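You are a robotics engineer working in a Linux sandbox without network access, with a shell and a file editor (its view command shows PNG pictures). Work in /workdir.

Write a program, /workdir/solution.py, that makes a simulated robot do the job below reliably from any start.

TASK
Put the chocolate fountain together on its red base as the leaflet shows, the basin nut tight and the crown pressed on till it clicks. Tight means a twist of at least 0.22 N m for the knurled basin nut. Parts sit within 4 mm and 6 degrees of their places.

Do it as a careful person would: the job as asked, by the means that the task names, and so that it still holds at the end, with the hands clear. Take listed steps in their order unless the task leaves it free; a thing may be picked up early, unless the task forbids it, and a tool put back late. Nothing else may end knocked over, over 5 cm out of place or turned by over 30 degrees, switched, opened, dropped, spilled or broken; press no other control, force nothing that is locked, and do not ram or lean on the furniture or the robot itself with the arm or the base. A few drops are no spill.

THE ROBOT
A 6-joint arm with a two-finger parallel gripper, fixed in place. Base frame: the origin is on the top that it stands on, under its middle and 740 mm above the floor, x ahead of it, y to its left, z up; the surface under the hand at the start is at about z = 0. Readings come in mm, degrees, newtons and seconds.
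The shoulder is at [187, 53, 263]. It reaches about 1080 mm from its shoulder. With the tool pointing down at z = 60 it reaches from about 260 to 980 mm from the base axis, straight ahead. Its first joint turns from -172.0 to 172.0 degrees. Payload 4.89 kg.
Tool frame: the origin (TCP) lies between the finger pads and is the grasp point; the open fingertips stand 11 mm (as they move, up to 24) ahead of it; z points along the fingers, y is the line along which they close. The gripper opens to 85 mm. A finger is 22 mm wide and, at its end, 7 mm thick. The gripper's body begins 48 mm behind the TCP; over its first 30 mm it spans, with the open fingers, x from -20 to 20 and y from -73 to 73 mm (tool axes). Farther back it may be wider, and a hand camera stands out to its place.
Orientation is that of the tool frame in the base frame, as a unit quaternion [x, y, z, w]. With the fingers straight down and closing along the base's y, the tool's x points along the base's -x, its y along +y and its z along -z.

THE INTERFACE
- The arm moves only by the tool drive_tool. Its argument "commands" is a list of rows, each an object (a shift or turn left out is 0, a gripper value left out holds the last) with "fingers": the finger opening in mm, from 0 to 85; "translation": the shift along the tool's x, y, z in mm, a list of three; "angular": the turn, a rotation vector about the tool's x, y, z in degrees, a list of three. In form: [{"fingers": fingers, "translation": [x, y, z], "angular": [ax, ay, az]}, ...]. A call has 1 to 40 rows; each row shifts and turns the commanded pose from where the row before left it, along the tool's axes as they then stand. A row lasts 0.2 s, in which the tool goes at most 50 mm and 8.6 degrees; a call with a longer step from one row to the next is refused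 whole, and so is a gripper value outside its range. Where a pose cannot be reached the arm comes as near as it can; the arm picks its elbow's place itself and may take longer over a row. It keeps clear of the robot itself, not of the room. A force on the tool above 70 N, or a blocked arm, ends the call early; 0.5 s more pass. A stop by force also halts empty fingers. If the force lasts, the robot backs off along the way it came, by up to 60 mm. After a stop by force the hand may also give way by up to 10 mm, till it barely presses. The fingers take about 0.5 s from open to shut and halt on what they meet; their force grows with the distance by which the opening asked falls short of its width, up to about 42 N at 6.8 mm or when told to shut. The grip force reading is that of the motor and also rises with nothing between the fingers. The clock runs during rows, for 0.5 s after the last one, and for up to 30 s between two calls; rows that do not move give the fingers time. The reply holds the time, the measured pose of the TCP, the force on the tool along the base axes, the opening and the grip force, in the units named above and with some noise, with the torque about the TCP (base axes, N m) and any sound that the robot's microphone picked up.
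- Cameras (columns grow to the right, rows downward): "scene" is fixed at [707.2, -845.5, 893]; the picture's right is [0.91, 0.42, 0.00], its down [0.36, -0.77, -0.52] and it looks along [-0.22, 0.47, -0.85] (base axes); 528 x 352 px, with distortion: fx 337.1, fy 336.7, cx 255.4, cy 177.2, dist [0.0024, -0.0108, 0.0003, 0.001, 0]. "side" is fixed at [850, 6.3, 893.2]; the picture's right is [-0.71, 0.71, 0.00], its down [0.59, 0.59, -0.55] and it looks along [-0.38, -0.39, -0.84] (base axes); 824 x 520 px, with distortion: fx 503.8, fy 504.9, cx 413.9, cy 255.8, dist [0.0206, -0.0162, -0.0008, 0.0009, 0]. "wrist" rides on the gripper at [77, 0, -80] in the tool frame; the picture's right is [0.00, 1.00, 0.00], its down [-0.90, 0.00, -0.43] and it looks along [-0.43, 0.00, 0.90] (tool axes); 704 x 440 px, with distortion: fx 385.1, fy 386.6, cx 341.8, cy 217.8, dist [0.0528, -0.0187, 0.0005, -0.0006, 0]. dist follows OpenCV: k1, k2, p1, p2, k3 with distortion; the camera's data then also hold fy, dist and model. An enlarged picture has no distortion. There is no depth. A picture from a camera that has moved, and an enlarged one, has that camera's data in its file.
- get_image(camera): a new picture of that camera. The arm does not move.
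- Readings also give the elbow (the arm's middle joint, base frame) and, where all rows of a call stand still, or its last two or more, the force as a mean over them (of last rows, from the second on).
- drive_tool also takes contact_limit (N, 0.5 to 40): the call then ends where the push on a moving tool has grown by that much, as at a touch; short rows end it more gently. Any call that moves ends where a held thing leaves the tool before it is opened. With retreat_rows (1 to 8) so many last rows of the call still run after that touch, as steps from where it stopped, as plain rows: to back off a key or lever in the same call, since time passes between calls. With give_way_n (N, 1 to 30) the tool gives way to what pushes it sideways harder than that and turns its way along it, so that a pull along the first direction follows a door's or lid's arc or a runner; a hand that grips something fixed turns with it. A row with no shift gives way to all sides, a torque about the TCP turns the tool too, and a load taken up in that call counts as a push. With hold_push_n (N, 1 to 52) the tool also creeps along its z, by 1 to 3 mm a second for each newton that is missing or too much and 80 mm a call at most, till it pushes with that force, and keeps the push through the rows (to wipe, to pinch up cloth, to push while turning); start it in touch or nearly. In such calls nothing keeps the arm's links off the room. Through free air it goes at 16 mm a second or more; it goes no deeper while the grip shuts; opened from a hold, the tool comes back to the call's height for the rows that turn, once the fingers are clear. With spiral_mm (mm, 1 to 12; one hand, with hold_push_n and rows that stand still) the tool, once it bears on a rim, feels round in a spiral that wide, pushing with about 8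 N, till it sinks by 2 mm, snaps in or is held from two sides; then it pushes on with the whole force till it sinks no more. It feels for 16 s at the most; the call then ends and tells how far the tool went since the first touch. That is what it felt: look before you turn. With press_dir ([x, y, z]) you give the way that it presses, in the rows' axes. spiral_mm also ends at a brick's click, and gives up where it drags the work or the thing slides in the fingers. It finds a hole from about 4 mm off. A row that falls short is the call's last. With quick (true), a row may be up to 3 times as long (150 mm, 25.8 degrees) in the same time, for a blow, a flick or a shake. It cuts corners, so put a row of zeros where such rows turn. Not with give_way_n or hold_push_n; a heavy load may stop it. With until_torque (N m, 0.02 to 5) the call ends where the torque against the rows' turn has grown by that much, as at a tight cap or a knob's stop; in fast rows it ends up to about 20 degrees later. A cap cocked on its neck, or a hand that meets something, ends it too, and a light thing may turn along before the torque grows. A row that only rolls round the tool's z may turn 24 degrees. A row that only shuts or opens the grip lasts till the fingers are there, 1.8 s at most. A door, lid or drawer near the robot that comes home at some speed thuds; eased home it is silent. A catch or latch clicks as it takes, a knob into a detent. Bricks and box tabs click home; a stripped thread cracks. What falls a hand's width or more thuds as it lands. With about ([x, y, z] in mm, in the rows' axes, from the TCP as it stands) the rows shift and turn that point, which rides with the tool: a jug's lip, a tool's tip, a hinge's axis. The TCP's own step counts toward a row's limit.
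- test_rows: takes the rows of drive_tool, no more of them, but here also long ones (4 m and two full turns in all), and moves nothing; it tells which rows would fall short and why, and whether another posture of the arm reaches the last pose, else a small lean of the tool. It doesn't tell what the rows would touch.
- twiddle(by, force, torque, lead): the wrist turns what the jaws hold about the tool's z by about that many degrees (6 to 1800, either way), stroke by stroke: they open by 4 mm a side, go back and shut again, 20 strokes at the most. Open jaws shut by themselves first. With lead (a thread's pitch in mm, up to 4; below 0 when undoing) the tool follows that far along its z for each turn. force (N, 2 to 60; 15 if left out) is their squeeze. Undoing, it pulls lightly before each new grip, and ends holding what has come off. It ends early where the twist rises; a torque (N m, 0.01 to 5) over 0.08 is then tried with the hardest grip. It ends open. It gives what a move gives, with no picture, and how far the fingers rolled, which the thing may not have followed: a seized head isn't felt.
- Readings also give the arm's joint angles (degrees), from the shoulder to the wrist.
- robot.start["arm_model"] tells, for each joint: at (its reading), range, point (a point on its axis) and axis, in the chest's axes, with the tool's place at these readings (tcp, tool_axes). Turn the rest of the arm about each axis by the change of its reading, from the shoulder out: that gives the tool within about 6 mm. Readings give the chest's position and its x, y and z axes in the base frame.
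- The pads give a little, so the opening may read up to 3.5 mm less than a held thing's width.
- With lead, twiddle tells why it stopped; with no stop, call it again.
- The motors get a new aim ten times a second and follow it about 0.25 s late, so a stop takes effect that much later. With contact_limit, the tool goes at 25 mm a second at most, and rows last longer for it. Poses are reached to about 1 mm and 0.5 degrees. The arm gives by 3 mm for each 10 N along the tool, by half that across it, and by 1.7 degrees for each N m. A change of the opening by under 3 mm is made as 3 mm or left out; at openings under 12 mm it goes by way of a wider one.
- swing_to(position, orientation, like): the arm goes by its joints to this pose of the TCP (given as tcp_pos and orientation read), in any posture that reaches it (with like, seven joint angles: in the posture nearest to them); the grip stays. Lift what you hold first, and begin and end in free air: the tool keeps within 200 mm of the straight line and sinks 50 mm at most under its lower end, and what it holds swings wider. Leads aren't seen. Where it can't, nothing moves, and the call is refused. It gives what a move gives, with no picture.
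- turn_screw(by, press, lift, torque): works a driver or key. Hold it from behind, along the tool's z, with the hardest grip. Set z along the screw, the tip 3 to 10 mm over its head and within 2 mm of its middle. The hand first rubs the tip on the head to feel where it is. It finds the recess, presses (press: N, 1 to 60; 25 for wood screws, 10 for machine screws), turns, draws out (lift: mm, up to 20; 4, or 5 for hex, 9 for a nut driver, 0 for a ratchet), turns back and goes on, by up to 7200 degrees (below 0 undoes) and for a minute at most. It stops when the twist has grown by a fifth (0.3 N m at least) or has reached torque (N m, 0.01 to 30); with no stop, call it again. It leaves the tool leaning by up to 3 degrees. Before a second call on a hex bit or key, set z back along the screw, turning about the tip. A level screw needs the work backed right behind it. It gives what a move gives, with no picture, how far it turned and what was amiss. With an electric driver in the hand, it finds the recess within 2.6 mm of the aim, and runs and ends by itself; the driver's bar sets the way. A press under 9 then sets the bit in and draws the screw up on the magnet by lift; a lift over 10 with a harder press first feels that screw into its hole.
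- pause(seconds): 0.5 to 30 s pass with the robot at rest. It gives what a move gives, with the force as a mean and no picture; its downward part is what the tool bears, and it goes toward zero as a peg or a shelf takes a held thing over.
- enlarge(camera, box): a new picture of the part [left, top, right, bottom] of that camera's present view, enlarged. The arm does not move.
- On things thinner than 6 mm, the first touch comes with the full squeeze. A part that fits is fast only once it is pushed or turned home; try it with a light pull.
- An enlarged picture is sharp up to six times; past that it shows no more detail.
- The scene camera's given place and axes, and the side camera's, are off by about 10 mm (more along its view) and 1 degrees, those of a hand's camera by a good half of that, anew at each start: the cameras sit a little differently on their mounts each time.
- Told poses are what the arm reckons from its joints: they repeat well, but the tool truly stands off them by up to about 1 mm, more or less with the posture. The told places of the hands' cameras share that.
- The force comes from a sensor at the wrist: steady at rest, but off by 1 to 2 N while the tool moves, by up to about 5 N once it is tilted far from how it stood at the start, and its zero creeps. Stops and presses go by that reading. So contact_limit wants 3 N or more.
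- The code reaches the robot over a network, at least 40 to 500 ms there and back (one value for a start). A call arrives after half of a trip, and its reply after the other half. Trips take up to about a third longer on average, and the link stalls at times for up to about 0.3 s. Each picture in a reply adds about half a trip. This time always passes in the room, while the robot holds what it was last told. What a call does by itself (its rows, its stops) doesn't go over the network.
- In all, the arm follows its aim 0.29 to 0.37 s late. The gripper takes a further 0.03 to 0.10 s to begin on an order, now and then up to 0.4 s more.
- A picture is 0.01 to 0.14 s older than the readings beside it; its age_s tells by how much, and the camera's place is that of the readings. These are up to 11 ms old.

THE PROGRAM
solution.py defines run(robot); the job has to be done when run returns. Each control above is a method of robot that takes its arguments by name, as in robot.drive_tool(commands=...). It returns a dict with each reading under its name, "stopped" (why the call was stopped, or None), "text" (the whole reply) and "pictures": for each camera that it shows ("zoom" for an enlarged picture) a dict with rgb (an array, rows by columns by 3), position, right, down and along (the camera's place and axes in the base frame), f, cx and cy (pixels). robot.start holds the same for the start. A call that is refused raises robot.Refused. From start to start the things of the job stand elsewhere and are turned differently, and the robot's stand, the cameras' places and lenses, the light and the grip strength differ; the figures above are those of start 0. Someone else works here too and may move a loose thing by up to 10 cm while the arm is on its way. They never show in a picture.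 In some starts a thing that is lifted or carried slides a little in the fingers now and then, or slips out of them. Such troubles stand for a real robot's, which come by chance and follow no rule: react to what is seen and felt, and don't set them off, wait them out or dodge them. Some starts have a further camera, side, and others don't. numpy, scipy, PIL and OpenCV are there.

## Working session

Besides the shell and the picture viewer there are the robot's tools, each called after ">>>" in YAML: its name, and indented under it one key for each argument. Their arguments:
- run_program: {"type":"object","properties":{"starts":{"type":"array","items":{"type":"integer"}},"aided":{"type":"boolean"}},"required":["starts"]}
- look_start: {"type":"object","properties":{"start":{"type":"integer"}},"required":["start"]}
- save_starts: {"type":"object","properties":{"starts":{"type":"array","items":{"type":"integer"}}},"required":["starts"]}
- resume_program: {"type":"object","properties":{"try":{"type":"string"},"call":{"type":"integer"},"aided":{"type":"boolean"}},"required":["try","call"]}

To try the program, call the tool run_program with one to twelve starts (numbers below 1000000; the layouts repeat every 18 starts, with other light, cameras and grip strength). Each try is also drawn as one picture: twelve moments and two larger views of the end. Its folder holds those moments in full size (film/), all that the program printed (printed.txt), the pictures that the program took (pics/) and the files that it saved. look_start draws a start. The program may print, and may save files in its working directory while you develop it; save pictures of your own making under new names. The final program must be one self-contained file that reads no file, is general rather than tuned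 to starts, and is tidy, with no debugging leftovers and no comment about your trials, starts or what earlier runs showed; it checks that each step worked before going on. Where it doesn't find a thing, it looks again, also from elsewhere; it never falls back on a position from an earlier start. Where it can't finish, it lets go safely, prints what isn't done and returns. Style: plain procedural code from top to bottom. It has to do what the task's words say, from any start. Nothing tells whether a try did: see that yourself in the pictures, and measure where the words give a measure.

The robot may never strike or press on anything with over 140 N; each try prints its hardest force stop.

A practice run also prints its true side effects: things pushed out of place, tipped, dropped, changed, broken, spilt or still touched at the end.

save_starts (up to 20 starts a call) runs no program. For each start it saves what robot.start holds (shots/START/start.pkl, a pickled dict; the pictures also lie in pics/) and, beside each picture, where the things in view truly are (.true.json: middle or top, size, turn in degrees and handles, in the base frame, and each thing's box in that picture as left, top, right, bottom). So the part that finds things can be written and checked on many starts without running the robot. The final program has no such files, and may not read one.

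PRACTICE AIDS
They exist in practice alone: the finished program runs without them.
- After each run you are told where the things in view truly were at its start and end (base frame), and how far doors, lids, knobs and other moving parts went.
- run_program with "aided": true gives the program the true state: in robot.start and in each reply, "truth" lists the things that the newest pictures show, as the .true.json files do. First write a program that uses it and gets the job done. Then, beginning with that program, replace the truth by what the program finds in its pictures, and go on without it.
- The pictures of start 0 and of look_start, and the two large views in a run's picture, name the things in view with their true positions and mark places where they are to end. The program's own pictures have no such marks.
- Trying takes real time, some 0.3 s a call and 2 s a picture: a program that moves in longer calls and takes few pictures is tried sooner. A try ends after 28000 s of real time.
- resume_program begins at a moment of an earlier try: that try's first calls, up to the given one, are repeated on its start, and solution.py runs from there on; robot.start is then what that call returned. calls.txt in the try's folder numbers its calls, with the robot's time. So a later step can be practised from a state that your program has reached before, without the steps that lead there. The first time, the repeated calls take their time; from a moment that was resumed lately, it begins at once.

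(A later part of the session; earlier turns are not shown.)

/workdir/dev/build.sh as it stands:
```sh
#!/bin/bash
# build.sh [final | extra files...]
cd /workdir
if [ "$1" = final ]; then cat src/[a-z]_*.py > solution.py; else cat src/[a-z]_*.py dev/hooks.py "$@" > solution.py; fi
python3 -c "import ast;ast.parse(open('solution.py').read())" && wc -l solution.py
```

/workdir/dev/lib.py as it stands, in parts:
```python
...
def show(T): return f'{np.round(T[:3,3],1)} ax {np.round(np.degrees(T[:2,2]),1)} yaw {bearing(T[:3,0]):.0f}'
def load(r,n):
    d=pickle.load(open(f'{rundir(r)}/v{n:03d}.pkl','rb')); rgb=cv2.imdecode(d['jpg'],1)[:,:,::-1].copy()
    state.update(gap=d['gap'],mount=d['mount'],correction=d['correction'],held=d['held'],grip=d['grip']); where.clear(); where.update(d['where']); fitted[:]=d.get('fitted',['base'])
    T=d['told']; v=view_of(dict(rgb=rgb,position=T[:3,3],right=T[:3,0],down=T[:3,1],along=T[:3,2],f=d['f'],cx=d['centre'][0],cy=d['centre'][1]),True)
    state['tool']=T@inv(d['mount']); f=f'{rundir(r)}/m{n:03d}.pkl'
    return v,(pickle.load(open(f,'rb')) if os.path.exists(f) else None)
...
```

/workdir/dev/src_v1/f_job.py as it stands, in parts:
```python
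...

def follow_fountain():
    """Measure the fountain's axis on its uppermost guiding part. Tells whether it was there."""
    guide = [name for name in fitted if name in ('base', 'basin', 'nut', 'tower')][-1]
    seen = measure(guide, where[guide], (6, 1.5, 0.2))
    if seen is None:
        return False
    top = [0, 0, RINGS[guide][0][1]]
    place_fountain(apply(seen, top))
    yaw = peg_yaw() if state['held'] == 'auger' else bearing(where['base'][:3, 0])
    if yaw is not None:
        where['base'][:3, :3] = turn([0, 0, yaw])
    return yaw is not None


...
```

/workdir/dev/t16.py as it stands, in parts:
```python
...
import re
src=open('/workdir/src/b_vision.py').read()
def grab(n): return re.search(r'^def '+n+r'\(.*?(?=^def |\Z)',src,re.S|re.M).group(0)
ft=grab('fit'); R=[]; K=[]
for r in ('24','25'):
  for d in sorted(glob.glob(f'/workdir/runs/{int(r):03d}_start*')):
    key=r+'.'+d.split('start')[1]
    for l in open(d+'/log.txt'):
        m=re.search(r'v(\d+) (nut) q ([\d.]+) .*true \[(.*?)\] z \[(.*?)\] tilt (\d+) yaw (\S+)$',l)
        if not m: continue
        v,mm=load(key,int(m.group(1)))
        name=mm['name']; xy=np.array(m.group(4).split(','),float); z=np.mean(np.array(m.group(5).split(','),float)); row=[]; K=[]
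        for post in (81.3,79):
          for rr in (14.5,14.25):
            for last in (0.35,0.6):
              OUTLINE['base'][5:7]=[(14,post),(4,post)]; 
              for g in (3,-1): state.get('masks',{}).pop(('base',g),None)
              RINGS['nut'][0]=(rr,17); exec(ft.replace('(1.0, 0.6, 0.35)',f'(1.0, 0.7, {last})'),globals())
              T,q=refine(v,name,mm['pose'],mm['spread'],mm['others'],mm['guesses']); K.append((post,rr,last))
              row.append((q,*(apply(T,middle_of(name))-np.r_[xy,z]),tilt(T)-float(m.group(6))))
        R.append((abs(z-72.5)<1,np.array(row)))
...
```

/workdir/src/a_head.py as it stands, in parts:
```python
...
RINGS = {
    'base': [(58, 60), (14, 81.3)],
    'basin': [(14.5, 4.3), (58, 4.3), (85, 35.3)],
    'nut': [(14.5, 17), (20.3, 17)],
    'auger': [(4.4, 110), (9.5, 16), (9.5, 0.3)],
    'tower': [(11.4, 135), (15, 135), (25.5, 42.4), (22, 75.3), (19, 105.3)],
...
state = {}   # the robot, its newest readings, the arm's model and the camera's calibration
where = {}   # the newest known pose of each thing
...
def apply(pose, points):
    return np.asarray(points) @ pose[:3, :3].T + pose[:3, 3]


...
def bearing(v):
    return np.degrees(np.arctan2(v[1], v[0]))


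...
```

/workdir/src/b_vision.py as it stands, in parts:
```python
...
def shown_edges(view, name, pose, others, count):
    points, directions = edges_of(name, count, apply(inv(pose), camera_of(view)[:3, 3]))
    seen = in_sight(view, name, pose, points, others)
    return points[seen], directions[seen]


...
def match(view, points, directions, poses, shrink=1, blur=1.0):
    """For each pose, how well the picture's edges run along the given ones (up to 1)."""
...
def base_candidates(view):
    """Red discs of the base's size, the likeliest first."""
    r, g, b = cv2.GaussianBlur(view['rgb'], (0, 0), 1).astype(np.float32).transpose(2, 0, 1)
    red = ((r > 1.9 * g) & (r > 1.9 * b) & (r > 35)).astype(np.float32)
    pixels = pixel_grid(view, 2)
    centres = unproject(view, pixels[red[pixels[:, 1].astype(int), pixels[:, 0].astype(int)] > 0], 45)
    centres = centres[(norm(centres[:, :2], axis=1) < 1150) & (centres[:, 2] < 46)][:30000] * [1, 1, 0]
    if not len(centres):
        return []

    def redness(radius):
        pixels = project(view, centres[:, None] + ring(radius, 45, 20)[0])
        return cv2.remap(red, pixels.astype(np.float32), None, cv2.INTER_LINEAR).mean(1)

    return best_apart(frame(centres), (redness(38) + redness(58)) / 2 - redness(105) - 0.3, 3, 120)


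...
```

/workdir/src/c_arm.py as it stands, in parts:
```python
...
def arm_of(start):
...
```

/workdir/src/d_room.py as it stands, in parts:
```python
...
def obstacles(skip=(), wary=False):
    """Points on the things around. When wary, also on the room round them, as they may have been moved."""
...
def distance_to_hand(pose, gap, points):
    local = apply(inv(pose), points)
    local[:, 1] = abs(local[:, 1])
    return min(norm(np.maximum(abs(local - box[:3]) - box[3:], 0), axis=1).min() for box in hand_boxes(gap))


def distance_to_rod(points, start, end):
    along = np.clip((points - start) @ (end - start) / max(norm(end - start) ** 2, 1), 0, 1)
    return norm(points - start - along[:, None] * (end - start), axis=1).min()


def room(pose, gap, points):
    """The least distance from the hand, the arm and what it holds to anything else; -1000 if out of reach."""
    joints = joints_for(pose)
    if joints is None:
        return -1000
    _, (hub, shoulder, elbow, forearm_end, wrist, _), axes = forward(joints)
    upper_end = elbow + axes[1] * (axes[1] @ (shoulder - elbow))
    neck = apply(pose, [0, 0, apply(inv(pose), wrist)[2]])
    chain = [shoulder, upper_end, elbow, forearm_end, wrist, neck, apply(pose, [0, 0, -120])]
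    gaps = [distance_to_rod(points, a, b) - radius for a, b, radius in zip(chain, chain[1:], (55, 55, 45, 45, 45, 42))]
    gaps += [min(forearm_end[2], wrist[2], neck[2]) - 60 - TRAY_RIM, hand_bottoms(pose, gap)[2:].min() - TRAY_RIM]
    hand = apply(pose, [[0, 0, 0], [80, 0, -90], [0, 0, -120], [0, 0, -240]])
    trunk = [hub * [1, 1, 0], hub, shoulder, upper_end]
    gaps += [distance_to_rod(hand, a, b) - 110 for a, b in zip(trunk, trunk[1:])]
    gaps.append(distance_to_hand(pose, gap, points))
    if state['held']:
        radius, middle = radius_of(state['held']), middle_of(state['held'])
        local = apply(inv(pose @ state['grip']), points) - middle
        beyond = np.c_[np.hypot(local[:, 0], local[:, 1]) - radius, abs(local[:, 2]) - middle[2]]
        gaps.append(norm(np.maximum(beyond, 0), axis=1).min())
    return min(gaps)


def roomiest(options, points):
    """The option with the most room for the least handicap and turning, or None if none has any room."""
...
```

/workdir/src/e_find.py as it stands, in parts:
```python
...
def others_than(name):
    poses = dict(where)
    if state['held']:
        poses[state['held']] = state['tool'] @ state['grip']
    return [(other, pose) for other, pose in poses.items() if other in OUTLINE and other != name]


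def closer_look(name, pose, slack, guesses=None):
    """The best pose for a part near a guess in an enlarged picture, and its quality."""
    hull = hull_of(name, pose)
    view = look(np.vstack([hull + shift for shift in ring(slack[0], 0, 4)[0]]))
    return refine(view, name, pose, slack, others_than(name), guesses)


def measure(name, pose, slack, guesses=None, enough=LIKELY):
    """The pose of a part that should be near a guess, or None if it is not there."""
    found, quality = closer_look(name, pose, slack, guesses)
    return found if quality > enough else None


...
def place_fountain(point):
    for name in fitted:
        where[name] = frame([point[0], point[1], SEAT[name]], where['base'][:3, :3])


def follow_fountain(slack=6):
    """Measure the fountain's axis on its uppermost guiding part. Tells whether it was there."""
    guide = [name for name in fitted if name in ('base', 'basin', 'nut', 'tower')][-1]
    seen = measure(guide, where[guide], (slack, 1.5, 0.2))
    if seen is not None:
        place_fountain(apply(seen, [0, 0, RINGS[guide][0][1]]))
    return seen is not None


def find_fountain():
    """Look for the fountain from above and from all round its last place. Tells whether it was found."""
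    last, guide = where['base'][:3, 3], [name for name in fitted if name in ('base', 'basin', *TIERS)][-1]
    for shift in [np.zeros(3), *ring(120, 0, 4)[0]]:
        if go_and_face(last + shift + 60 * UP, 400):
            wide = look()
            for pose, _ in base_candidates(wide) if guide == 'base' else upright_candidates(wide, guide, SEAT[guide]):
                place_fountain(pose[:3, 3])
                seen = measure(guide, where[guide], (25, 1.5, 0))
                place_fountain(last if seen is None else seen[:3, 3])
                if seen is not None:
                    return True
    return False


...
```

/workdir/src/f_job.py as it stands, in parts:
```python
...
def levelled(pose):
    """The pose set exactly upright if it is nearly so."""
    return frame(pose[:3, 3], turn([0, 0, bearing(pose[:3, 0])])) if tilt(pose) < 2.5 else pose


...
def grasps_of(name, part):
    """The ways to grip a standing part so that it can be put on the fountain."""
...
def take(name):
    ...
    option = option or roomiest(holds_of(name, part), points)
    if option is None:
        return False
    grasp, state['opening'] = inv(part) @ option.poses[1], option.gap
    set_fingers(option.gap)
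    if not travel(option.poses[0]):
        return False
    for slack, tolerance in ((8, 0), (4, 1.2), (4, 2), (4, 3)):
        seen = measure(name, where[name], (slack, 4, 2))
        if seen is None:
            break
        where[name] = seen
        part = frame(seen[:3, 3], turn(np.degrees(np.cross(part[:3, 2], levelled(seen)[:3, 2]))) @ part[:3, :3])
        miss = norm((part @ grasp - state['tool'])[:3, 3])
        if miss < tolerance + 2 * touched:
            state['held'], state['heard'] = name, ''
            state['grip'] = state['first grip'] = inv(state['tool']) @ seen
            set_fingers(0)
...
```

View /tmp/m.png

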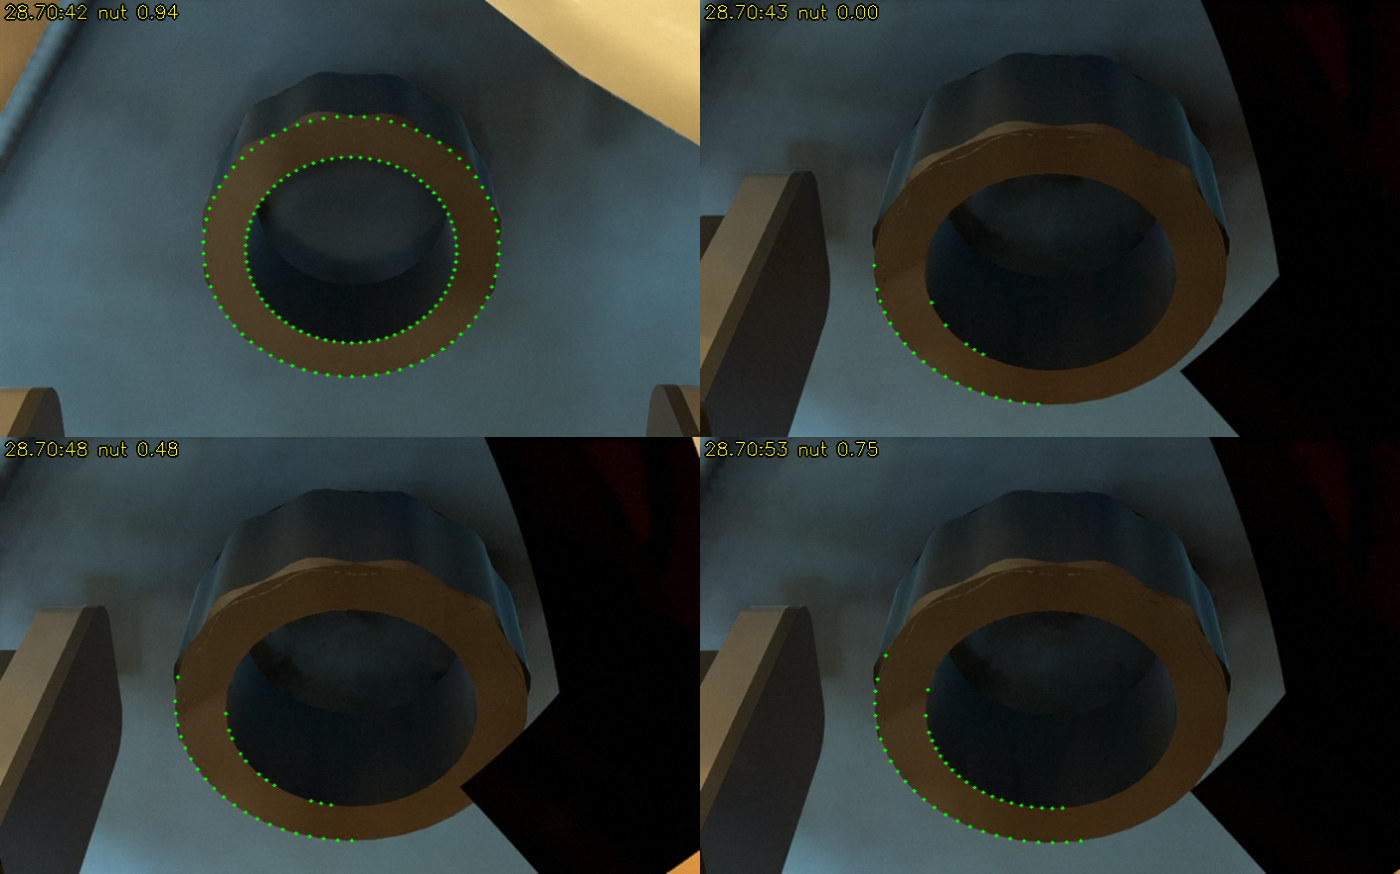

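```bash
cd /workdir && python3 - <<'E'
import re
p='src/d_room.py'; s=open(p).read()
old="""    gaps.append(distance_to_hand(pose, gap, points))
"""
new="""    gaps.append(distance_to_hand(pose, gap, points))
    gaps.append(distance_to_rod(points, (pose @ state['mount'])[:3, 3], pose[:3, 3]) + 8)  # the camera's line of sight
"""
assert old in s; open(p,'w').write(s.replace(old,new))
p='src/e_find.py'; s=open(p).read()
i=s.index('def follow_fountain'); j=s.index('def find_fountain')
s=s[:i]+'''def follow_fountain():
    """Measure the fountain's axis on the uppermost guiding part that shows. Tells whether it was there."""
    for guide in [name for name in reversed(fitted) if name in ('base', 'basin', 'nut', 'tower')][:2]:
        seen = measure(guide, where[guide], (6, 1.5, 0.2))
        if seen is not None:
            place_fountain(apply(seen, [0, 0, RINGS[guide][0][1]]))
            return True
    return False


'''+s[j:]
open(p,'w').write(s)
E
grep -n "follow_fountain" src/*.py; dev/build.sh; cat dev/lib.py; cat dev/t18.py
```

```text
src/e_find.py:166:def follow_fountain():
src/f_job.py:153:    if not follow_fountain() or name == 'auger' and not follow_peg():
1398 solution.py
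import pickle,glob,time,sys,os
exec(''.join(open(f).read() for f in sorted(glob.glob('/workdir/src/[a-z]_*.py'))))
np.set_printoptions(suppress=True,precision=2,linewidth=200)
def rundir(r):
    a,*b=str(r).split('.'); return glob.glob(f'/workdir/runs/{int(a):03d}_start'+(b[0] if b else '*'))[0]
def show(T): return f'{np.round(T[:3,3],1)} ax {np.round(np.degrees(T[:2,2]),1)} yaw {bearing(T[:3,0]):.0f}'
def load(r,n):
    d=pickle.load(open(f'{rundir(r)}/v{n:03d}.pkl','rb')); rgb=cv2.imdecode(d['jpg'],1)[:,:,::-1].copy()
    state.update(gap=d['gap'],mount=d['mount'],correction=d['correction'],held=d['held'],grip=d['grip']); where.clear(); where.update(d['where']); fitted[:]=d.get('fitted',['base'])
    T=d['told']; v=view_of(dict(rgb=rgb,position=T[:3,3],right=T[:3,0],down=T[:3,1],along=T[:3,2],f=d['f'],cx=d['centre'][0],cy=d['centre'][1]),True)
    state['tool']=T@inv(d['mount']); f=f'{rundir(r)}/m{n:03d}.pkl'
    return v,(pickle.load(open(f,'rb')) if os.path.exists(f) else None)
def draw(v,name=None,T=None,others=(),label='',gamma=1.0):
    im=(255*(v['rgb'][:,:,::-1]/255.)**gamma).astype(np.uint8)
    if name:
        p,t=edges_of(name); m=in_sight(v,name,T,p,others)
        for u in project(v,apply(T,p[m])): cv2.circle(im,(int(u[0]*16),int(u[1]*16)),20,(0,255,0),-1,cv2.LINE_AA,4)
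    cv2.putText(im,label,(4,18),0,.6,(0,0,0),3); cv2.putText(im,label,(4,18),0,.6,(0,255,255),1); return im
def sheet(ims,cols,w,out='/tmp/m.png'):
    ims=[cv2.resize(i,(w,int(w*440/704)),interpolation=cv2.INTER_AREA) for i in ims]
    while len(ims)%cols: ims.append(ims[0]*0)
    cv2.imwrite(out,np.vstack([np.hstack(ims[i:i+cols]) for i in range(0,len(ims),cols)]))
exec(open('/workdir/dev/lib.py').read())
exec(sys.argv[2] if len(sys.argv)>2 else '')
rng=np.random.default_rng(0); L={}
for d in sorted(glob.glob('/workdir/runs/02[45]_start*')):
    n=int(d.split('start')[1])
    for f in sorted(glob.glob(d+'/v*.pkl'))[15:45]:
        w=pickle.load(open(f,'rb'))
        if len(w['where'])==10 and w['held'] is None and w['fitted']==['base']: L[n%18]=w['where']; break
state.update(held=None,gap=85,snags=[])
for name in sys.argv[1].split(','):
    bad=[];bad2=[];n=0; rooms=[]; leans=[]
    for lay,W in L.items():
        s=pickle.load(open(f'/workdir/shots/{lay}/start.pkl','rb')); state['arm']=arm_of(s); state['joints']=np.array([0,25,95,120,90,0.])
        for rep in range(12):
            where.clear(); where.update(W); fitted[:]=['base']+ORDER[:ORDER.index(name)]; place_fountain(W['base'][:3,3]); state['held']=None
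            while True:
                T=frame(heading(rng.uniform(0,360))*rng.uniform(25,100))@W[name]
                if all(apart(T,p)>radius_of(name)+radius_of(o)+5 for o,p in where.items() if o in OUTLINE and o!=name and (o=='base' or o not in fitted)) and norm(leaflet_points()[:22*16:16,:2]-T[:2,3],axis=1).min()>radius_of(name)+10: break
            where[name]=T; n+=1
            o=roomiest(grasps_of(name,levelled(T)),obstacles([name]))
            if o is None:
                near=min((apart(T,p),k) for k,p in where.items() if k in OUTLINE and k!=name); bad.append((lay,round(near[0]),near[1],round(norm(T[:2,3]-[187,53])))); continue
            rooms.append(min(room(p,o.gap,obstacles([name])) for p in o.poses)); leans.append(round(angle_between(o.poses[1][:3,2],-UP)))
            state['held']=name; state['grip']=inv(o.poses[1])@T; top=fountain_top(); opts=[]
            for yaw in range(0,360,90 if name=='auger' else 15):
                hover, seat = (on_axis(z, yaw) @ inv(state['grip']) for z in (top + 5, SEAT[name]))
                aside = unit((on_axis(0) - hover @ w['mount'])[:3, 3] * [1, 1, 0]) * (0 if name in TIERS else 30)
                opts.append(Option([frame(aside + 20 * UP) @ hover, hover, seat], o.gap, 0))
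            if roomiest(opts,obstacles([name,*fitted])) is None: bad2.append(lay)
    print(name,n,'no grasp',len(bad),bad[:14],'no place',bad2,'room pct',np.percentile(rooms,[2,10,50]),{k:leans.count(k) for k in set(leans)},flush=True)
```

```bash
cd /workdir && sed -i "s/^state.update(held=None,gap=85,snags=\[\])/state.update(held=None,gap=85,snags=[],mount=w['mount'])/" dev/t18.py && (time python3 dev/t18.py nut,crown) 2>&1 | tail -6; cat > /tmp/t.py <<'E'
exec(open('/workdir/dev/lib.py').read())
v,m=load('28.70',42)
s=pickle.load(open(f'/workdir/shots/{70%18}/start.pkl','rb')); state['arm']=arm_of(s); state['joints']=np.array([-71,24,80,97,82,49.])
o=roomiest(grasps_of('nut',levelled(where['nut'])),obstacles(['nut']))
print(show(o.poses[1]),[room(p,o.gap,obstacles(['nut'])) for p in o.poses], where['base'][:3,3], (o.poses[1]@state['mount'])[:3,3])
v2=dict(v,told=o.poses[1]@state['mount']); print(len(shown_edges(v2,'nut',where['nut'],others_than('nut'),72)[0]))
E
python3 /tmp/t.py
```

```text
nut 216 no grasp 1 [(0, 41, 'auger', 698)] no place [] room pct [ 3.56 11.83 30.15] {0: 85, 35: 20, 20: 110}
crown 216 no grasp 0 [] no place [] room pct [19.99 27.37 47.18] {0: 171, 25: 45}

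real	1m31.276s
user	1m31.217s
sys	0m0.088s
[ 399.2 -575.8   30.3] ax [0. 0.] yaw 120 [np.float64(24.55485375209082), np.float64(10.048525670484146)] [ 392.67 -439.09    0.  ] [ 361.47 -509.29  110.65]
1
```

```bash
cd /workdir && cat >> /tmp/t.py <<'E'
P=obstacles(['nut']); print({k:np.round(p[:3,3]) for k,p in where.items()})
R=[]
for o in grasps_of('nut',levelled(where['nut'])):
    r=min(room(p,o.gap,P) for p in o.poses); v2=dict(v,told=o.poses[1]@state['mount'])
    if r>0: R.append((round(r-o.handicap,1),round(r,1),o.handicap,round(bearing(o.poses[1][:3,0])),round(distance_to_hand(o.poses[1],o.gap,P)),len(shown_edges(v2,'nut',where['nut'],others_than('nut'),72)[0])))
for r in sorted(R)[::-1][:14]: print(*r)
E
python3 /tmp/t.py
```

```text
[ 399.2 -575.8   30.3] ax [0. 0.] yaw 120 [np.float64(24.55485375209082), np.float64(10.048525670484146)] [ 392.67 -439.09    0.  ] [ 361.47 -509.29  110.65]
1
{'base': array([ 393., -439.,    0.]), 'leaflet': array([ 281., -464.,    9.]), 'large tier': array([397., -55.,   5.]), 'medium tier': array([ 556., -178.,    4.]), 'small tier': array([540., -27.,   4.]), 'crown': array([ 372., -175.,    4.]), 'basin': array([ 393., -439.,   60.]), 'tower': array([ 391., -741.,    5.]), 'nut': array([ 399., -576.,    4.]), 'auger': array([ 388., -656.,    4.])}
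10.0 10.0 0.0 120 10 1
5.6 5.6 0.0 135 6 46
3.6 3.6 0.0 75 4 0
2.5 2.5 0.0 90 3 0
2.1 2.1 0.0 105 2 0
1.2 1.2 0.0 60 1 46
1.0 1.0 0.0 -45 1 46
1.0 1.0 0.0 -120 1 46
0.1 0.1 0.0 45 0 46
0.1 0.1 0.0 -135 0 46
-8.0 4.0 12.0 150 4 56
-10.9 10.1 21.0 165 10 56
-17.0 4.0 21.0 150 4 56
-19.6 1.4 21.0 180 1 56
```

```bash
cd /workdir && python3 - <<'E'
p='src/d_room.py'; s=open(p).read()
s=s.replace("""    gaps.append(distance_to_rod(points, (pose @ state['mount'])[:3, 3], pose[:3, 3]) + 8)  # the camera's line of sight
""","");open(p,'w').write(s)
p='src/e_find.py'; s=open(p).read()
s=s.replace('''def closer_look(''','''def in_view(name):
    """Whether enough of a part should show to the hand's camera, from where that is, to measure it."""
    view = dict(state['wide'], told=state['tool'] @ state['mount'], gap=state['gap'])
    return len(shown_edges(view, name, where[name], others_than(name), 72)[0]) > 50


def closer_look(''');open(p,'w').write(s)
p='src/f_job.py'; s=open(p).read()
old="        seen = measure(name, where[name], (slack, 4, 2))\n"
assert old in s
s=s.replace(old,"        seen = measure(name, where[name], (slack, 4, 2)) if in_view(name) else where[name]\n");open(p,'w').write(s)
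E
cat > /tmp/t.py <<'E'
exec(open('/workdir/dev/lib.py').read())
import re,collections
C=collections.defaultdict(list)
for d in sorted(glob.glob('/workdir/runs/02[89]_start*')):
    r=d.split('/')[-1].replace('_start','.'); fn=None
    for l in open(d+'/log.txt'):
        m=re.match(r'\s*[\d.]+\s+(search|take|line_up|slide_on|screw_nut|find_on_fountain|snap_crown|find_fountain)\b',l)
        if m: fn=m.group(1)
        m=re.match(r'\s*[\d.]+\s+v(\d+) (.*?) q ([\d.]+)',l)
        if m and fn=='take':
            v,mm=load(r,int(m.group(1)))
            if state['held']: continue
            name=m.group(2)
            w=dict(v,f=385.,centre=np.array([342.,218]))
            C[name].append(len(shown_edges(w,name,where[name],others_than(name),72)[0]))
for k,v in C.items(): print(k,sorted(v)[:8],np.median(v))
E
python3 /tmp/t.py
```

```text
basin [156, 158, 159, 159, 161, 161, 164, 166] 183.0
nut [23, 30, 42, 144, 144, 144, 144, 144] 144.0
auger [159, 171, 179, 181, 182, 199, 199, 204] 218.0
tower [257, 257, 260, 261, 261, 262, 262, 262] 272.0
large tier [171, 179, 179, 179, 179, 179, 179, 179] 183.0
medium tier [178, 178, 178, 178, 179, 179, 181, 181] 194.0
small tier [200, 200, 200, 200, 200, 200, 200, 201] 202.0
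crown [286, 288, 288, 288, 288, 288, 288, 288] 288.0
```

```bash
cd /workdir && dev/build.sh final && awk 'length>120' solution.py && python3 - <<'E'
import ast,collections
src=open('solution.py').read(); t=ast.parse(src)
loads=collections.Counter(n.id for n in ast.walk(t) if isinstance(n,ast.Name) and isinstance(n.ctx,ast.Load))
for n in t.body:
    names=[]
    if isinstance(n,ast.FunctionDef): names=[n.name]
    if isinstance(n,ast.Assign): names=[x.id for tt in n.targets for x in ast.walk(tt) if isinstance(x,ast.Name)]
    if isinstance(n,(ast.Import,ast.ImportFrom)): names=[a.asname or a.name for a in n.names]
    for k in names:
        if not loads[k]: print('unused',k)
    if isinstance(n,ast.FunctionDef):
        l={x.id for x in ast.walk(n) if isinstance(x,ast.Name) and isinstance(x.ctx,ast.Load)}
        st={x.id for x in ast.walk(n) if isinstance(x,ast.Name) and isinstance(x.ctx,ast.Store)}|{a.arg for a in n.args.args}
        if st-l-{'_'}: print(n.name,st-l-{'_'})
E
cp solution.py /workdir/dev/final_v1.py; grep -n "open(\|pickle\|print(" solution.py
```

```text
1339 solution.py
tray_places {'g'}
unused run
1334:        print('A move was refused:', refusal)
1339:    print('Not done: ' + ', '.join(undone) if undone else 'The fountain is assembled.')
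```

```bash
cd /workdir && python3 - <<'E'
p='src/b_vision.py'; s=open(p).read()
old="""    r, g, b = cv2.GaussianBlur(view['rgb'], (0, 0), 1).astype(np.float32).transpose(2, 0, 1)
    count, labels"""
assert old in s
s=s.replace(old,old.replace('r, g, b','r, _, b'));open(p,'w').write(s)
E
dev/build.sh final; cp solution.py dev/final_v1.py
```

```text
1339 solution.py
```

>>> run_program:
  starts: [100,101,102,103,104,105,106,107,108,109,110,111]

```text
start 100: the program ran to its end; ended at 603 s after 314 calls; force stops 0; side effects: none; picture: runs/030_start100/film.png
truly, at the start (base frame, mm): fountain base middle [412.0, -463.0, 48.0], turned -8.0 degrees; fountain basin middle [457.0, -738.0, 22.0], turned 95.0 degrees; fountain auger middle [319.0, -746.0, 59.0], turned 95.0 degrees; fountain tower middle [333.0, -830.0, 72.0], turned 95.0 degrees; large fountain tier middle [394.0, -148.0, 19.0], turned 86.0 degrees; medium fountain tier middle [515.0, -276.0, 19.0], turned 86.0 degrees; small fountain tier middle [539.0, -142.0, 19.0], turned 86.0 degrees; knurled basin nut middle [320.0, -665.0, 13.0], turned 95.0 degrees; fountain crown middle [419.0, -284.0, 15.0], turned 15.0 degrees; chocolate fountain leaflet middle [138.0, -443.0, 133.0], turned 86.0 degrees; tier draining tray middle [450.0, -206.0, 6.0], turned 86.0 degrees
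truly, at the end (base frame, mm): fountain base middle [412.0, -462.0, 48.0], turned -8.0 degrees; fountain basin middle [412.0, -461.0, 78.0], turned 80.0 degrees; fountain auger middle [412.0, -462.0, 137.0], turned 82.0 degrees; fountain tower middle [413.0, -462.0, 132.0], turned 70.0 degrees; large fountain tier middle [412.0, -463.0, 110.0], turned 78.0 degrees; medium fountain tier middle [413.0, -462.0, 142.0], turned 79.0 degrees; small fountain tier middle [413.0, -462.0, 172.0], turned 55.0 degrees; knurled basin nut middle [412.0, -462.0, 72.0], turned 82.0 degrees; fountain crown middle [413.0, -462.0, 202.0], turned 36.0 degrees; chocolate fountain leaflet middle [138.0, -443.0, 133.0], turned 86.0 degrees; tier draining tray middle [450.0, -206.0, 6.0], turned 86.0 degrees
The fountain is assembled.

start 101: the program ran to its end; ended at 632 s after 288 calls; force stops 0; side effects: none; picture: runs/030_start101/film.png
truly, at the start (base frame, mm): fountain base middle [457.0, -412.0, 48.0], turned -145.0 degrees; fountain basin middle [519.0, -678.0, 22.0], turned 84.0 degrees; fountain auger middle [382.0, -660.0, 59.0], turned 84.0 degrees; fountain tower middle [379.0, -745.0, 72.0], turned 84.0 degrees; large fountain tier middle [430.0, -54.0, 19.0], turned 87.0 degrees; medium fountain tier middle [561.0, -192.0, 19.0], turned -96.0 degrees; small fountain tier middle [562.0, -63.0, 19.0], turned 158.0 degrees; knurled basin nut middle [398.0, -581.0, 13.0], turned 84.0 degrees; fountain crown middle [414.0, -203.0, 15.0], turned -15.0 degrees; tier draining tray middle [487.0, -112.0, 6.0], turned 87.0 degrees
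truly, at the end (base frame, mm): fountain base middle [456.0, -409.0, 48.0], turned -149.0 degrees; fountain basin middle [455.0, -409.0, 78.0], turned 66.0 degrees; fountain auger middle [456.0, -409.0, 137.0], turned 120.0 degrees; fountain tower middle [455.0, -409.0, 132.0], turned 70.0 degrees; large fountain tier middle [455.0, -409.0, 110.0], turned 58.0 degrees; medium fountain tier middle [455.0, -409.0, 142.0], turned -110.0 degrees; small fountain tier middle [455.0, -409.0, 172.0], turned 127.0 degrees; knurled basin nut middle [456.0, -409.0, 72.0], turned 12.0 degrees; fountain crown middle [455.0, -409.0, 202.0], turned -60.0 degrees; chocolate fountain leaflet middle [177.0, -429.0, 133.0], turned 87.0 degrees; tier draining tray middle [487.0, -112.0, 6.0], turned 87.0 degrees
The fountain is assembled.

start 102: the program ran to its end; ended at 596 s after 292 calls; force stops 0; side effects: none; picture: runs/030_start102/film.png
truly, at the start (base frame, mm): fountain base middle [526.0, -378.0, 48.0], turned 171.0 degrees; fountain basin middle [540.0, -690.0, 22.0], turned 90.0 degrees; fountain auger middle [402.0, -685.0, 59.0], turned 90.0 degrees; fountain tower middle [408.0, -770.0, 72.0], turned 90.0 degrees; large fountain tier middle [413.0, -37.0, 19.0], turned 84.0 degrees; medium fountain tier middle [531.0, -169.0, 19.0], turned 84.0 degrees; small fountain tier middle [559.0, -36.0, 19.0], turned 84.0 degrees; knurled basin nut middle [410.0, -605.0, 13.0], turned 90.0 degrees; fountain crown middle [391.0, -188.0, 15.0], turned -103.0 degrees; chocolate fountain leaflet middle [169.0, -454.0, 133.0], turned 91.0 degrees; basin draining tray middle [500.0, -690.0, 7.0], turned 90.0 degrees
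truly, at the end (base frame, mm): fountain base middle [525.0, -376.0, 48.0], turned 171.0 degrees; fountain basin middle [525.0, -376.0, 78.0], turned 93.0 degrees; fountain auger middle [525.0, -375.0, 137.0], turned 81.0 degrees; fountain tower middle [525.0, -376.0, 132.0], turned 81.0 degrees; large fountain tier middle [525.0, -377.0, 110.0], turned 75.0 degrees; medium fountain tier middle [525.0, -377.0, 142.0], turned 76.0 degrees; small fountain tier middle [525.0, -377.0, 172.0], turned 61.0 degrees; knurled basin nut middle [525.0, -376.0, 72.0], turned 111.0 degrees; fountain crown middle [525.0, -376.0, 202.0], turned -67.0 degrees; chocolate fountain leaflet middle [169.0, -454.0, 133.0], turned 91.0 degrees; basin draining tray middle [500.0, -690.0, 7.0], turned 90.0 degrees
The fountain is assembled.

start 103: the program ran to its end; ended at 632 s after 308 calls; force stops 0; side effects: none; picture: runs/030_start103/film.png
truly, at the start (base frame, mm): fountain base middle [619.0, 9.0, 48.0], turned -87.0 degrees; fountain basin middle [477.0, -220.0, 22.0], turned 46.0 degrees; fountain auger middle [381.0, -120.0, 59.0], turned 46.0 degrees; fountain tower middle [326.0, -185.0, 72.0], turned 46.0 degrees; large fountain tier middle [782.0, 297.0, 19.0], turned 67.0 degrees; medium fountain tier middle [779.0, 105.0, 19.0], turned -130.0 degrees; small fountain tier middle [924.0, 193.0, 19.0], turned -57.0 degrees; knurled basin nut middle [443.0, -69.0, 13.0], turned 46.0 degrees; fountain crown middle [691.0, 189.0, 15.0], turned 49.0 degrees; chocolate fountain leaflet middle [456.0, 282.0, 133.0], turned 46.0 degrees; bread crumbs canister middle [212.0, 636.0, 285.0], turned 154.0 degrees; rice vinegar bottle middle [-35.0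, 389.0, 320.0], turned 124.0 degrees
truly, at the end (base frame, mm): fountain base middle [616.0, 9.0, 48.0], turned -87.0 degrees; fountain basin middle [616.0, 9.0, 78.0], turned 63.0 degrees; fountain auger middle [616.0, 9.0, 137.0], turned 88.0 degrees; fountain tower middle [616.0, 9.0, 132.0], turned 109.0 degrees; large fountain tier middle [616.0, 9.0, 110.0], turned 25.0 degrees; medium fountain tier middle [615.0, 8.0, 142.0], turned -157.0 degrees; small fountain tier middle [616.0, 9.0, 172.0], turned -100.0 degrees; knurled basin nut middle [616.0, 9.0, 72.0], turned 67.0 degrees; fountain crown middle [616.0, 9.0, 202.0], turned 23.0 degrees; basin draining tray middle [448.0, -192.0, 7.0], turned 46.0 degrees
The fountain is assembled.

start 104: the program ran to its end; ended at 604 s after 311 calls; force stops 0; side effects: none; picture: runs/030_start104/film.png
truly, at the start (base frame, mm): fountain base middle [687.0, 30.0, 48.0], turned 68.0 degrees; fountain basin middle [529.0, -235.0, 22.0], turned 42.0 degrees; fountain auger middle [441.0, -129.0, 59.0], turned 42.0 degrees; fountain tower middle [382.0, -190.0, 72.0], turned 42.0 degrees; large fountain tier middle [915.0, 292.0, 19.0], turned 42.0 degrees; medium fountain tier middle [911.0, 93.0, 19.0], turned 134.0 degrees; small fountain tier middle [988.0, 162.0, 19.0], turned -48.0 degrees; knurled basin nut middle [506.0, -82.0, 13.0], turned 42.0 degrees; fountain crown middle [847.0, 197.0, 15.0], turned -3.0 degrees; bread crumbs canister middle [283.0, 636.0, 285.0], turned 154.0 degrees; chocolate fountain leaflet middle [500.0, 252.0, 133.0], turned 51.0 degrees; rice vinegar bottle middle [35.0, 389.0, 320.0], turned 124.0 degrees
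truly, at the end (base frame, mm): fountain base middle [685.0, 31.0, 48.0], turned 68.0 degrees; fountain basin middle [686.0, 31.0, 78.0], turned 61.0 degrees; fountain auger middle [685.0, 31.0, 137.0], turned 67.0 degrees; fountain tower middle [686.0, 31.0, 132.0], turned 140.0 degrees; large fountain tier middle [686.0, 31.0, 109.0], turned -8.0 degrees; medium fountain tier middle [686.0, 31.0, 142.0], turned 103.0 degrees; small fountain tier middle [686.0, 31.0, 172.0], turned -25.0 degrees; knurled basin nut middle [685.0, 31.0, 72.0], turned 62.0 degrees; fountain crown middle [686.0, 31.0, 202.0], turned -5.0 degrees; chocolate fountain leaflet middle [500.0, 252.0, 133.0], turned 51.0 degrees
The fountain is assembled.

start 105: the program ran to its end; ended at 677 s after 285 calls; force stops 0; side effects: none; picture: runs/030_start105/film.png
truly, at the start (base frame, mm): fountain base middle [676.0, -3.0, 48.0], turned 47.0 degrees; fountain basin middle [518.0, -191.0, 22.0], turned 44.0 degrees; fountain auger middle [426.0, -89.0, 59.0], turned 44.0 degrees; fountain tower middle [369.0, -152.0, 72.0], turned 44.0 degrees; large fountain tier middle [877.0, 300.0, 19.0], turned 54.0 degrees; medium fountain tier middle [911.0, 127.0, 19.0], turned 54.0 degrees; small fountain tier middle [978.0, 207.0, 19.0], turned -131.0 degrees; knurled basin nut middle [489.0, -39.0, 13.0], turned 44.0 degrees; fountain crown middle [759.0, 220.0, 15.0], turned -82.0 degrees; chocolate fountain leaflet middle [520.0, 288.0, 133.0], turned 30.0 degrees; rice vinegar bottle middle [35.0, 389.0, 320.0], turned 124.0 degrees; bread crumbs canister middle [283.0, 636.0, 285.0], turned 154.0 degrees
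truly, at the end (base frame, mm): fountain base middle [672.0, -1.0, 48.0], turned 47.0 degrees; fountain basin middle [673.0, -2.0, 78.0], turned 73.0 degrees; fountain auger middle [672.0, -2.0, 137.0], turned 137.0 degrees; fountain tower middle [672.0, -1.0, 132.0], turned 118.0 degrees; large fountain tier middle [672.0, -1.0, 110.0], turned 69.0 degrees; medium fountain tier middle [672.0, -2.0, 142.0], turned 84.0 degrees; small fountain tier middle [672.0, -1.0, 172.0], turned -114.0 degrees; knurled basin nut middle [672.0, -1.0, 72.0], turned 62.0 degrees; fountain crown middle [672.0, -1.0, 202.0], turned -83.0 degrees; chocolate fountain leaflet middle [520.0, 288.0, 133.0], turned 30.0 degrees; basin draining tray middle [491.0, -163.0, 7.0], turned 44.0 degrees
The fountain is assembled.

start 106: the program ran to its end; ended at 603 s after 312 calls; force stops 0; side effects: none; picture: runs/030_start106/film.png
truly, at the start (base frame, mm): fountain base middle [452.0, -408.0, 48.0], turned -151.0 degrees; fountain basin middle [525.0, -666.0, 22.0], turned 88.0 degrees; fountain auger middle [388.0, -656.0, 59.0], turned 88.0 degrees; fountain tower middle [390.0, -741.0, 72.0], turned 88.0 degrees; large fountain tier middle [398.0, -55.0, 19.0], turned 95.0 degrees; medium fountain tier middle [556.0, -179.0, 19.0], turned 177.0 degrees; small fountain tier middle [541.0, -28.0, 19.0], turned 95.0 degrees; knurled basin nut middle [399.0, -576.0, 13.0], turned 88.0 degrees; fountain crown middle [372.0, -175.0, 15.0], turned -96.0 degrees; tier draining tray middle [463.0, -105.0, 6.0], turned 95.0 degrees; chocolate fountain leaflet middle [176.0, -489.0, 133.0], turned 96.0 degrees
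truly, at the end (base frame, mm): fountain base middle [535.0, -436.0, 48.0], turned -151.0 degrees; fountain basin middle [535.0, -436.0, 78.0], turned 75.0 degrees; fountain auger middle [535.0, -436.0, 137.0], turned 119.0 degrees; fountain tower middle [535.0, -437.0, 132.0], turned 87.0 degrees; large fountain tier middle [535.0, -437.0, 110.0], turned 94.0 degrees; medium fountain tier middle [535.0, -437.0, 142.0], turned 162.0 degrees; small fountain tier middle [535.0, -436.0, 172.0], turned 65.0 degrees; knurled basin nut middle [535.0, -436.0, 72.0], turned 79.0 degrees; fountain crown middle [535.0, -437.0, 202.0], turned -157.0 degrees
The fountain is assembled.

start 107: the program ran to its end; ended at 717 s after 287 calls; force stops 0; side effects: none; picture: runs/030_start107/film.png
truly, at the start (base frame, mm): fountain base middle [374.0, -471.0, 48.0], turned 80.0 degrees; fountain basin middle [428.0, -740.0, 22.0], turned 95.0 degrees; fountain auger middle [290.0, -748.0, 59.0], turned 95.0 degrees; fountain tower middle [304.0, -832.0, 72.0], turned 95.0 degrees; large fountain tier middle [310.0, -140.0, 19.0], turned 90.0 degrees; medium fountain tier middle [457.0, -274.0, 19.0], turned -103.0 degrees; small fountain tier middle [465.0, -112.0, 19.0], turned -49.0 degrees; knurled basin nut middle [290.0, -667.0, 13.0], turned 95.0 degrees; fountain crown middle [291.0, -305.0, 15.0], turned -133.0 degrees; tier draining tray middle [370.0, -195.0, 6.0], turned 90.0 degrees
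truly, at the end (base frame, mm): fountain base middle [374.0, -469.0, 48.0], turned 80.0 degrees; fountain basin middle [374.0, -468.0, 78.0], turned 79.0 degrees; fountain auger middle [374.0, -468.0, 137.0], turned 80.0 degrees; fountain tower middle [374.0, -469.0, 132.0], turned 71.0 degrees; large fountain tier middle [374.0, -469.0, 110.0], turned 95.0 degrees; medium fountain tier middle [375.0, -469.0, 142.0], turned -114.0 degrees; small fountain tier middle [374.0, -469.0, 172.0], turned -73.0 degrees; knurled basin nut middle [374.0, -469.0, 72.0], turned 113.0 degrees; fountain crown middle [374.0, -469.0, 202.0], turned -98.0 degrees; chocolate fountain leaflet middle [56.0, -500.0, 133.0], turned 87.0 degrees; basin draining tray middle [388.0, -743.0, 7.0], turned 95.0 degrees
The fountain is assembled.

start 108: the program ran to its end; ended at 560 s after 281 calls; force stops 0; side effects: none; picture: runs/030_start108/film.png
truly, at the start (base frame, mm): fountain base middle [423.0, -399.0, 48.0], turned 68.0 degrees; fountain basin middle [518.0, -663.0, 22.0], turned 86.0 degrees; fountain auger middle [381.0, -648.0, 59.0], turned 86.0 degrees; fountain tower middle [381.0, -733.0, 72.0], turned 86.0 degrees; large fountain tier middle [398.0, -67.0, 19.0], turned 91.0 degrees; medium fountain tier middle [530.0, -184.0, 19.0], turned 91.0 degrees; small fountain tier middle [516.0, -27.0, 19.0], turned -79.0 degrees; knurled basin nut middle [394.0, -569.0, 13.0], turned 86.0 degrees; fountain crown middle [413.0, -205.0, 15.0], turned -68.0 degrees; tier draining tray middle [459.0, -121.0, 6.0], turned 91.0 degrees; chocolate fountain leaflet middle [156.0, -430.0, 133.0], turned 79.0 degrees
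truly, at the end (base frame, mm): fountain base middle [422.0, -397.0, 48.0], turned 68.0 degrees; fountain basin middle [422.0, -397.0, 78.0], turned 71.0 degrees; fountain auger middle [422.0, -397.0, 137.0], turned 67.0 degrees; fountain tower middle [422.0, -397.0, 132.0], turned 64.0 degrees; large fountain tier middle [422.0, -397.0, 109.0], turned 68.0 degrees; medium fountain tier middle [422.0, -397.0, 142.0], turned 68.0 degrees; small fountain tier middle [422.0, -397.0, 172.0], turned -117.0 degrees; knurled basin nut middle [422.0, -397.0, 72.0], turned 90.0 degrees; fountain crown middle [422.0, -397.0, 202.0], turned -47.0 degrees; chocolate fountain leaflet middle [156.0, -430.0, 133.0], turned 79.0 degrees
The fountain is assembled.

start 109: the program ran to its end; ended at 666 s after 296 calls; force stops 0; side effects: none; picture: runs/030_start109/film.png
truly, at the start (base frame, mm): fountain base middle [495.0, -376.0, 48.0], turned 18.0 degrees; fountain basin middle [540.0, -662.0, 22.0], turned 92.0 degrees; fountain auger middle [402.0, -661.0, 59.0], turned 92.0 degrees; fountain tower middle [410.0, -746.0, 72.0], turned 92.0 degrees; large fountain tier middle [400.0, -19.0, 19.0], turned 161.0 degrees; medium fountain tier middle [537.0, -130.0, 19.0], turned 87.0 degrees; small fountain tier middle [559.0, 4.0, 19.0], turned 87.0 degrees; knurled basin nut middle [408.0, -581.0, 13.0], turned 92.0 degrees; fountain crown middle [413.0, -164.0, 15.0], turned 177.0 degrees; tier draining tray middle [471.0, -61.0, 6.0], turned 87.0 degrees
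truly, at the end (base frame, mm): fountain base middle [493.0, -374.0, 48.0], turned 18.0 degrees; fountain basin middle [494.0, -374.0, 78.0], turned 92.0 degrees; fountain auger middle [494.0, -374.0, 137.0], turned 108.0 degrees; fountain tower middle [493.0, -373.0, 132.0], turned 78.0 degrees; large fountain tier middle [494.0, -373.0, 110.0], turned 152.0 degrees; medium fountain tier middle [493.0, -373.0, 142.0], turned 76.0 degrees; small fountain tier middle [493.0, -373.0, 172.0], turned 59.0 degrees; knurled basin nut middle [493.0, -374.0, 72.0], turned 89.0 degrees; fountain crown middle [493.0, -373.0, 202.0], turned 135.0 degrees; chocolate fountain leaflet middle [175.0, -379.0, 133.0], turned 83.0 degrees; tier draining tray middle [471.0, -62.0, 6.0], turned 87.0 degrees
The fountain is assembled.

start 110: the program ran to its end; ended at 869 s after 373 calls; force stops 0; side effects: none; picture: runs/030_start110/film.png
truly, at the start (base frame, mm): fountain base middle [468.0, -451.0, 48.0], turned -14.0 degrees; fountain basin middle [525.0, -698.0, 22.0], turned 99.0 degrees; fountain auger middle [388.0, -715.0, 59.0], turned 99.0 degrees; fountain tower middle [407.0, -798.0, 72.0], turned 99.0 degrees; large fountain tier middle [445.0, -105.0, 19.0], turned 89.0 degrees; medium fountain tier middle [573.0, -227.0, 19.0], turned 89.0 degrees; small fountain tier middle [590.0, -92.0, 19.0], turned 89.0 degrees; knurled basin nut middle [383.0, -635.0, 13.0], turned 99.0 degrees; fountain crown middle [404.0, -247.0, 15.0], turned -168.0 degrees; chocolate fountain leaflet middle [179.0, -414.0, 133.0], turned 99.0 degrees; rice vinegar bottle middle [-250.0, -650.0, 320.0], turned 169.0 degrees; bread crumbs canister middle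 [-250.0, -300.0, 285.0], turned -161.0 degrees
truly, at the end (base frame, mm): fountain base middle [467.0, -449.0, 48.0], turned -14.0 degrees; fountain basin middle [468.0, -450.0, 78.0], turned 80.0 degrees; fountain auger middle [467.0, -449.0, 137.0], turned 76.0 degrees; fountain tower middle [467.0, -449.0, 132.0], turned 76.0 degrees; large fountain tier middle [467.0, -449.0, 109.0], turned 74.0 degrees; medium fountain tier middle [467.0, -449.0, 142.0], turned 60.0 degrees; small fountain tier middle [467.0, -449.0, 172.0], turned 59.0 degrees; knurled basin nut middle [467.0, -449.0, 72.0], turned 120.0 degrees; fountain crown middle [467.0, -449.0, 202.0], turned 143.0 degrees; basin draining tray middle [485.0, -704.0, 7.0], turned 99.0 degrees; chocolate fountain leaflet middle [179.0, -414.0, 133.0], turned 99.0 degrees
The fountain is assembled.

start 111: the program ran to its end; ended at 576 s after 272 calls; force stops 0; side effects: none; picture: runs/030_start111/film.png
truly, at the start (base frame, mm): fountain base middle [395.0, -401.0, 48.0], turned 86.0 degrees; fountain basin middle [467.0, -696.0, 22.0], turned 94.0 degrees; fountain auger middle [329.0, -701.0, 59.0], turned 94.0 degrees; fountain tower middle [341.0, -785.0, 72.0], turned 94.0 degrees; large fountain tier middle [353.0, -50.0, 19.0], turned 97.0 degrees; medium fountain tier middle [497.0, -153.0, 19.0], turned 97.0 degrees; small fountain tier middle [475.0, -44.0, 19.0], turned 107.0 degrees; knurled basin nut middle [331.0, -621.0, 13.0], turned 94.0 degrees; fountain crown middle [403.0, -205.0, 15.0], turned 133.0 degrees; basin draining tray middle [427.0, -699.0, 7.0], turned 94.0 degrees; chocolate fountain leaflet middle [114.0, -448.0, 133.0],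 turned 98.0 degrees
truly, at the end (base frame, mm): fountain base middle [394.0, -399.0, 48.0], turned 86.0 degrees; fountain basin middle [394.0, -400.0, 78.0], turned 80.0 degrees; fountain auger middle [394.0, -399.0, 137.0], turned 85.0 degrees; fountain tower middle [395.0, -399.0, 132.0], turned 73.0 degrees; large fountain tier middle [395.0, -399.0, 110.0], turned 78.0 degrees; medium fountain tier middle [394.0, -399.0, 142.0], turned 78.0 degrees; small fountain tier middle [394.0, -399.0, 172.0], turned 74.0 degrees; knurled basin nut middle [394.0, -399.0, 72.0], turned 84.0 degrees; fountain crown middle [395.0, -399.0, 202.0], turned 159.0 degrees; chocolate fountain leaflet middle [114.0, -448.0, 133.0], turned 98.0 degrees
The fountain is assembled.
```

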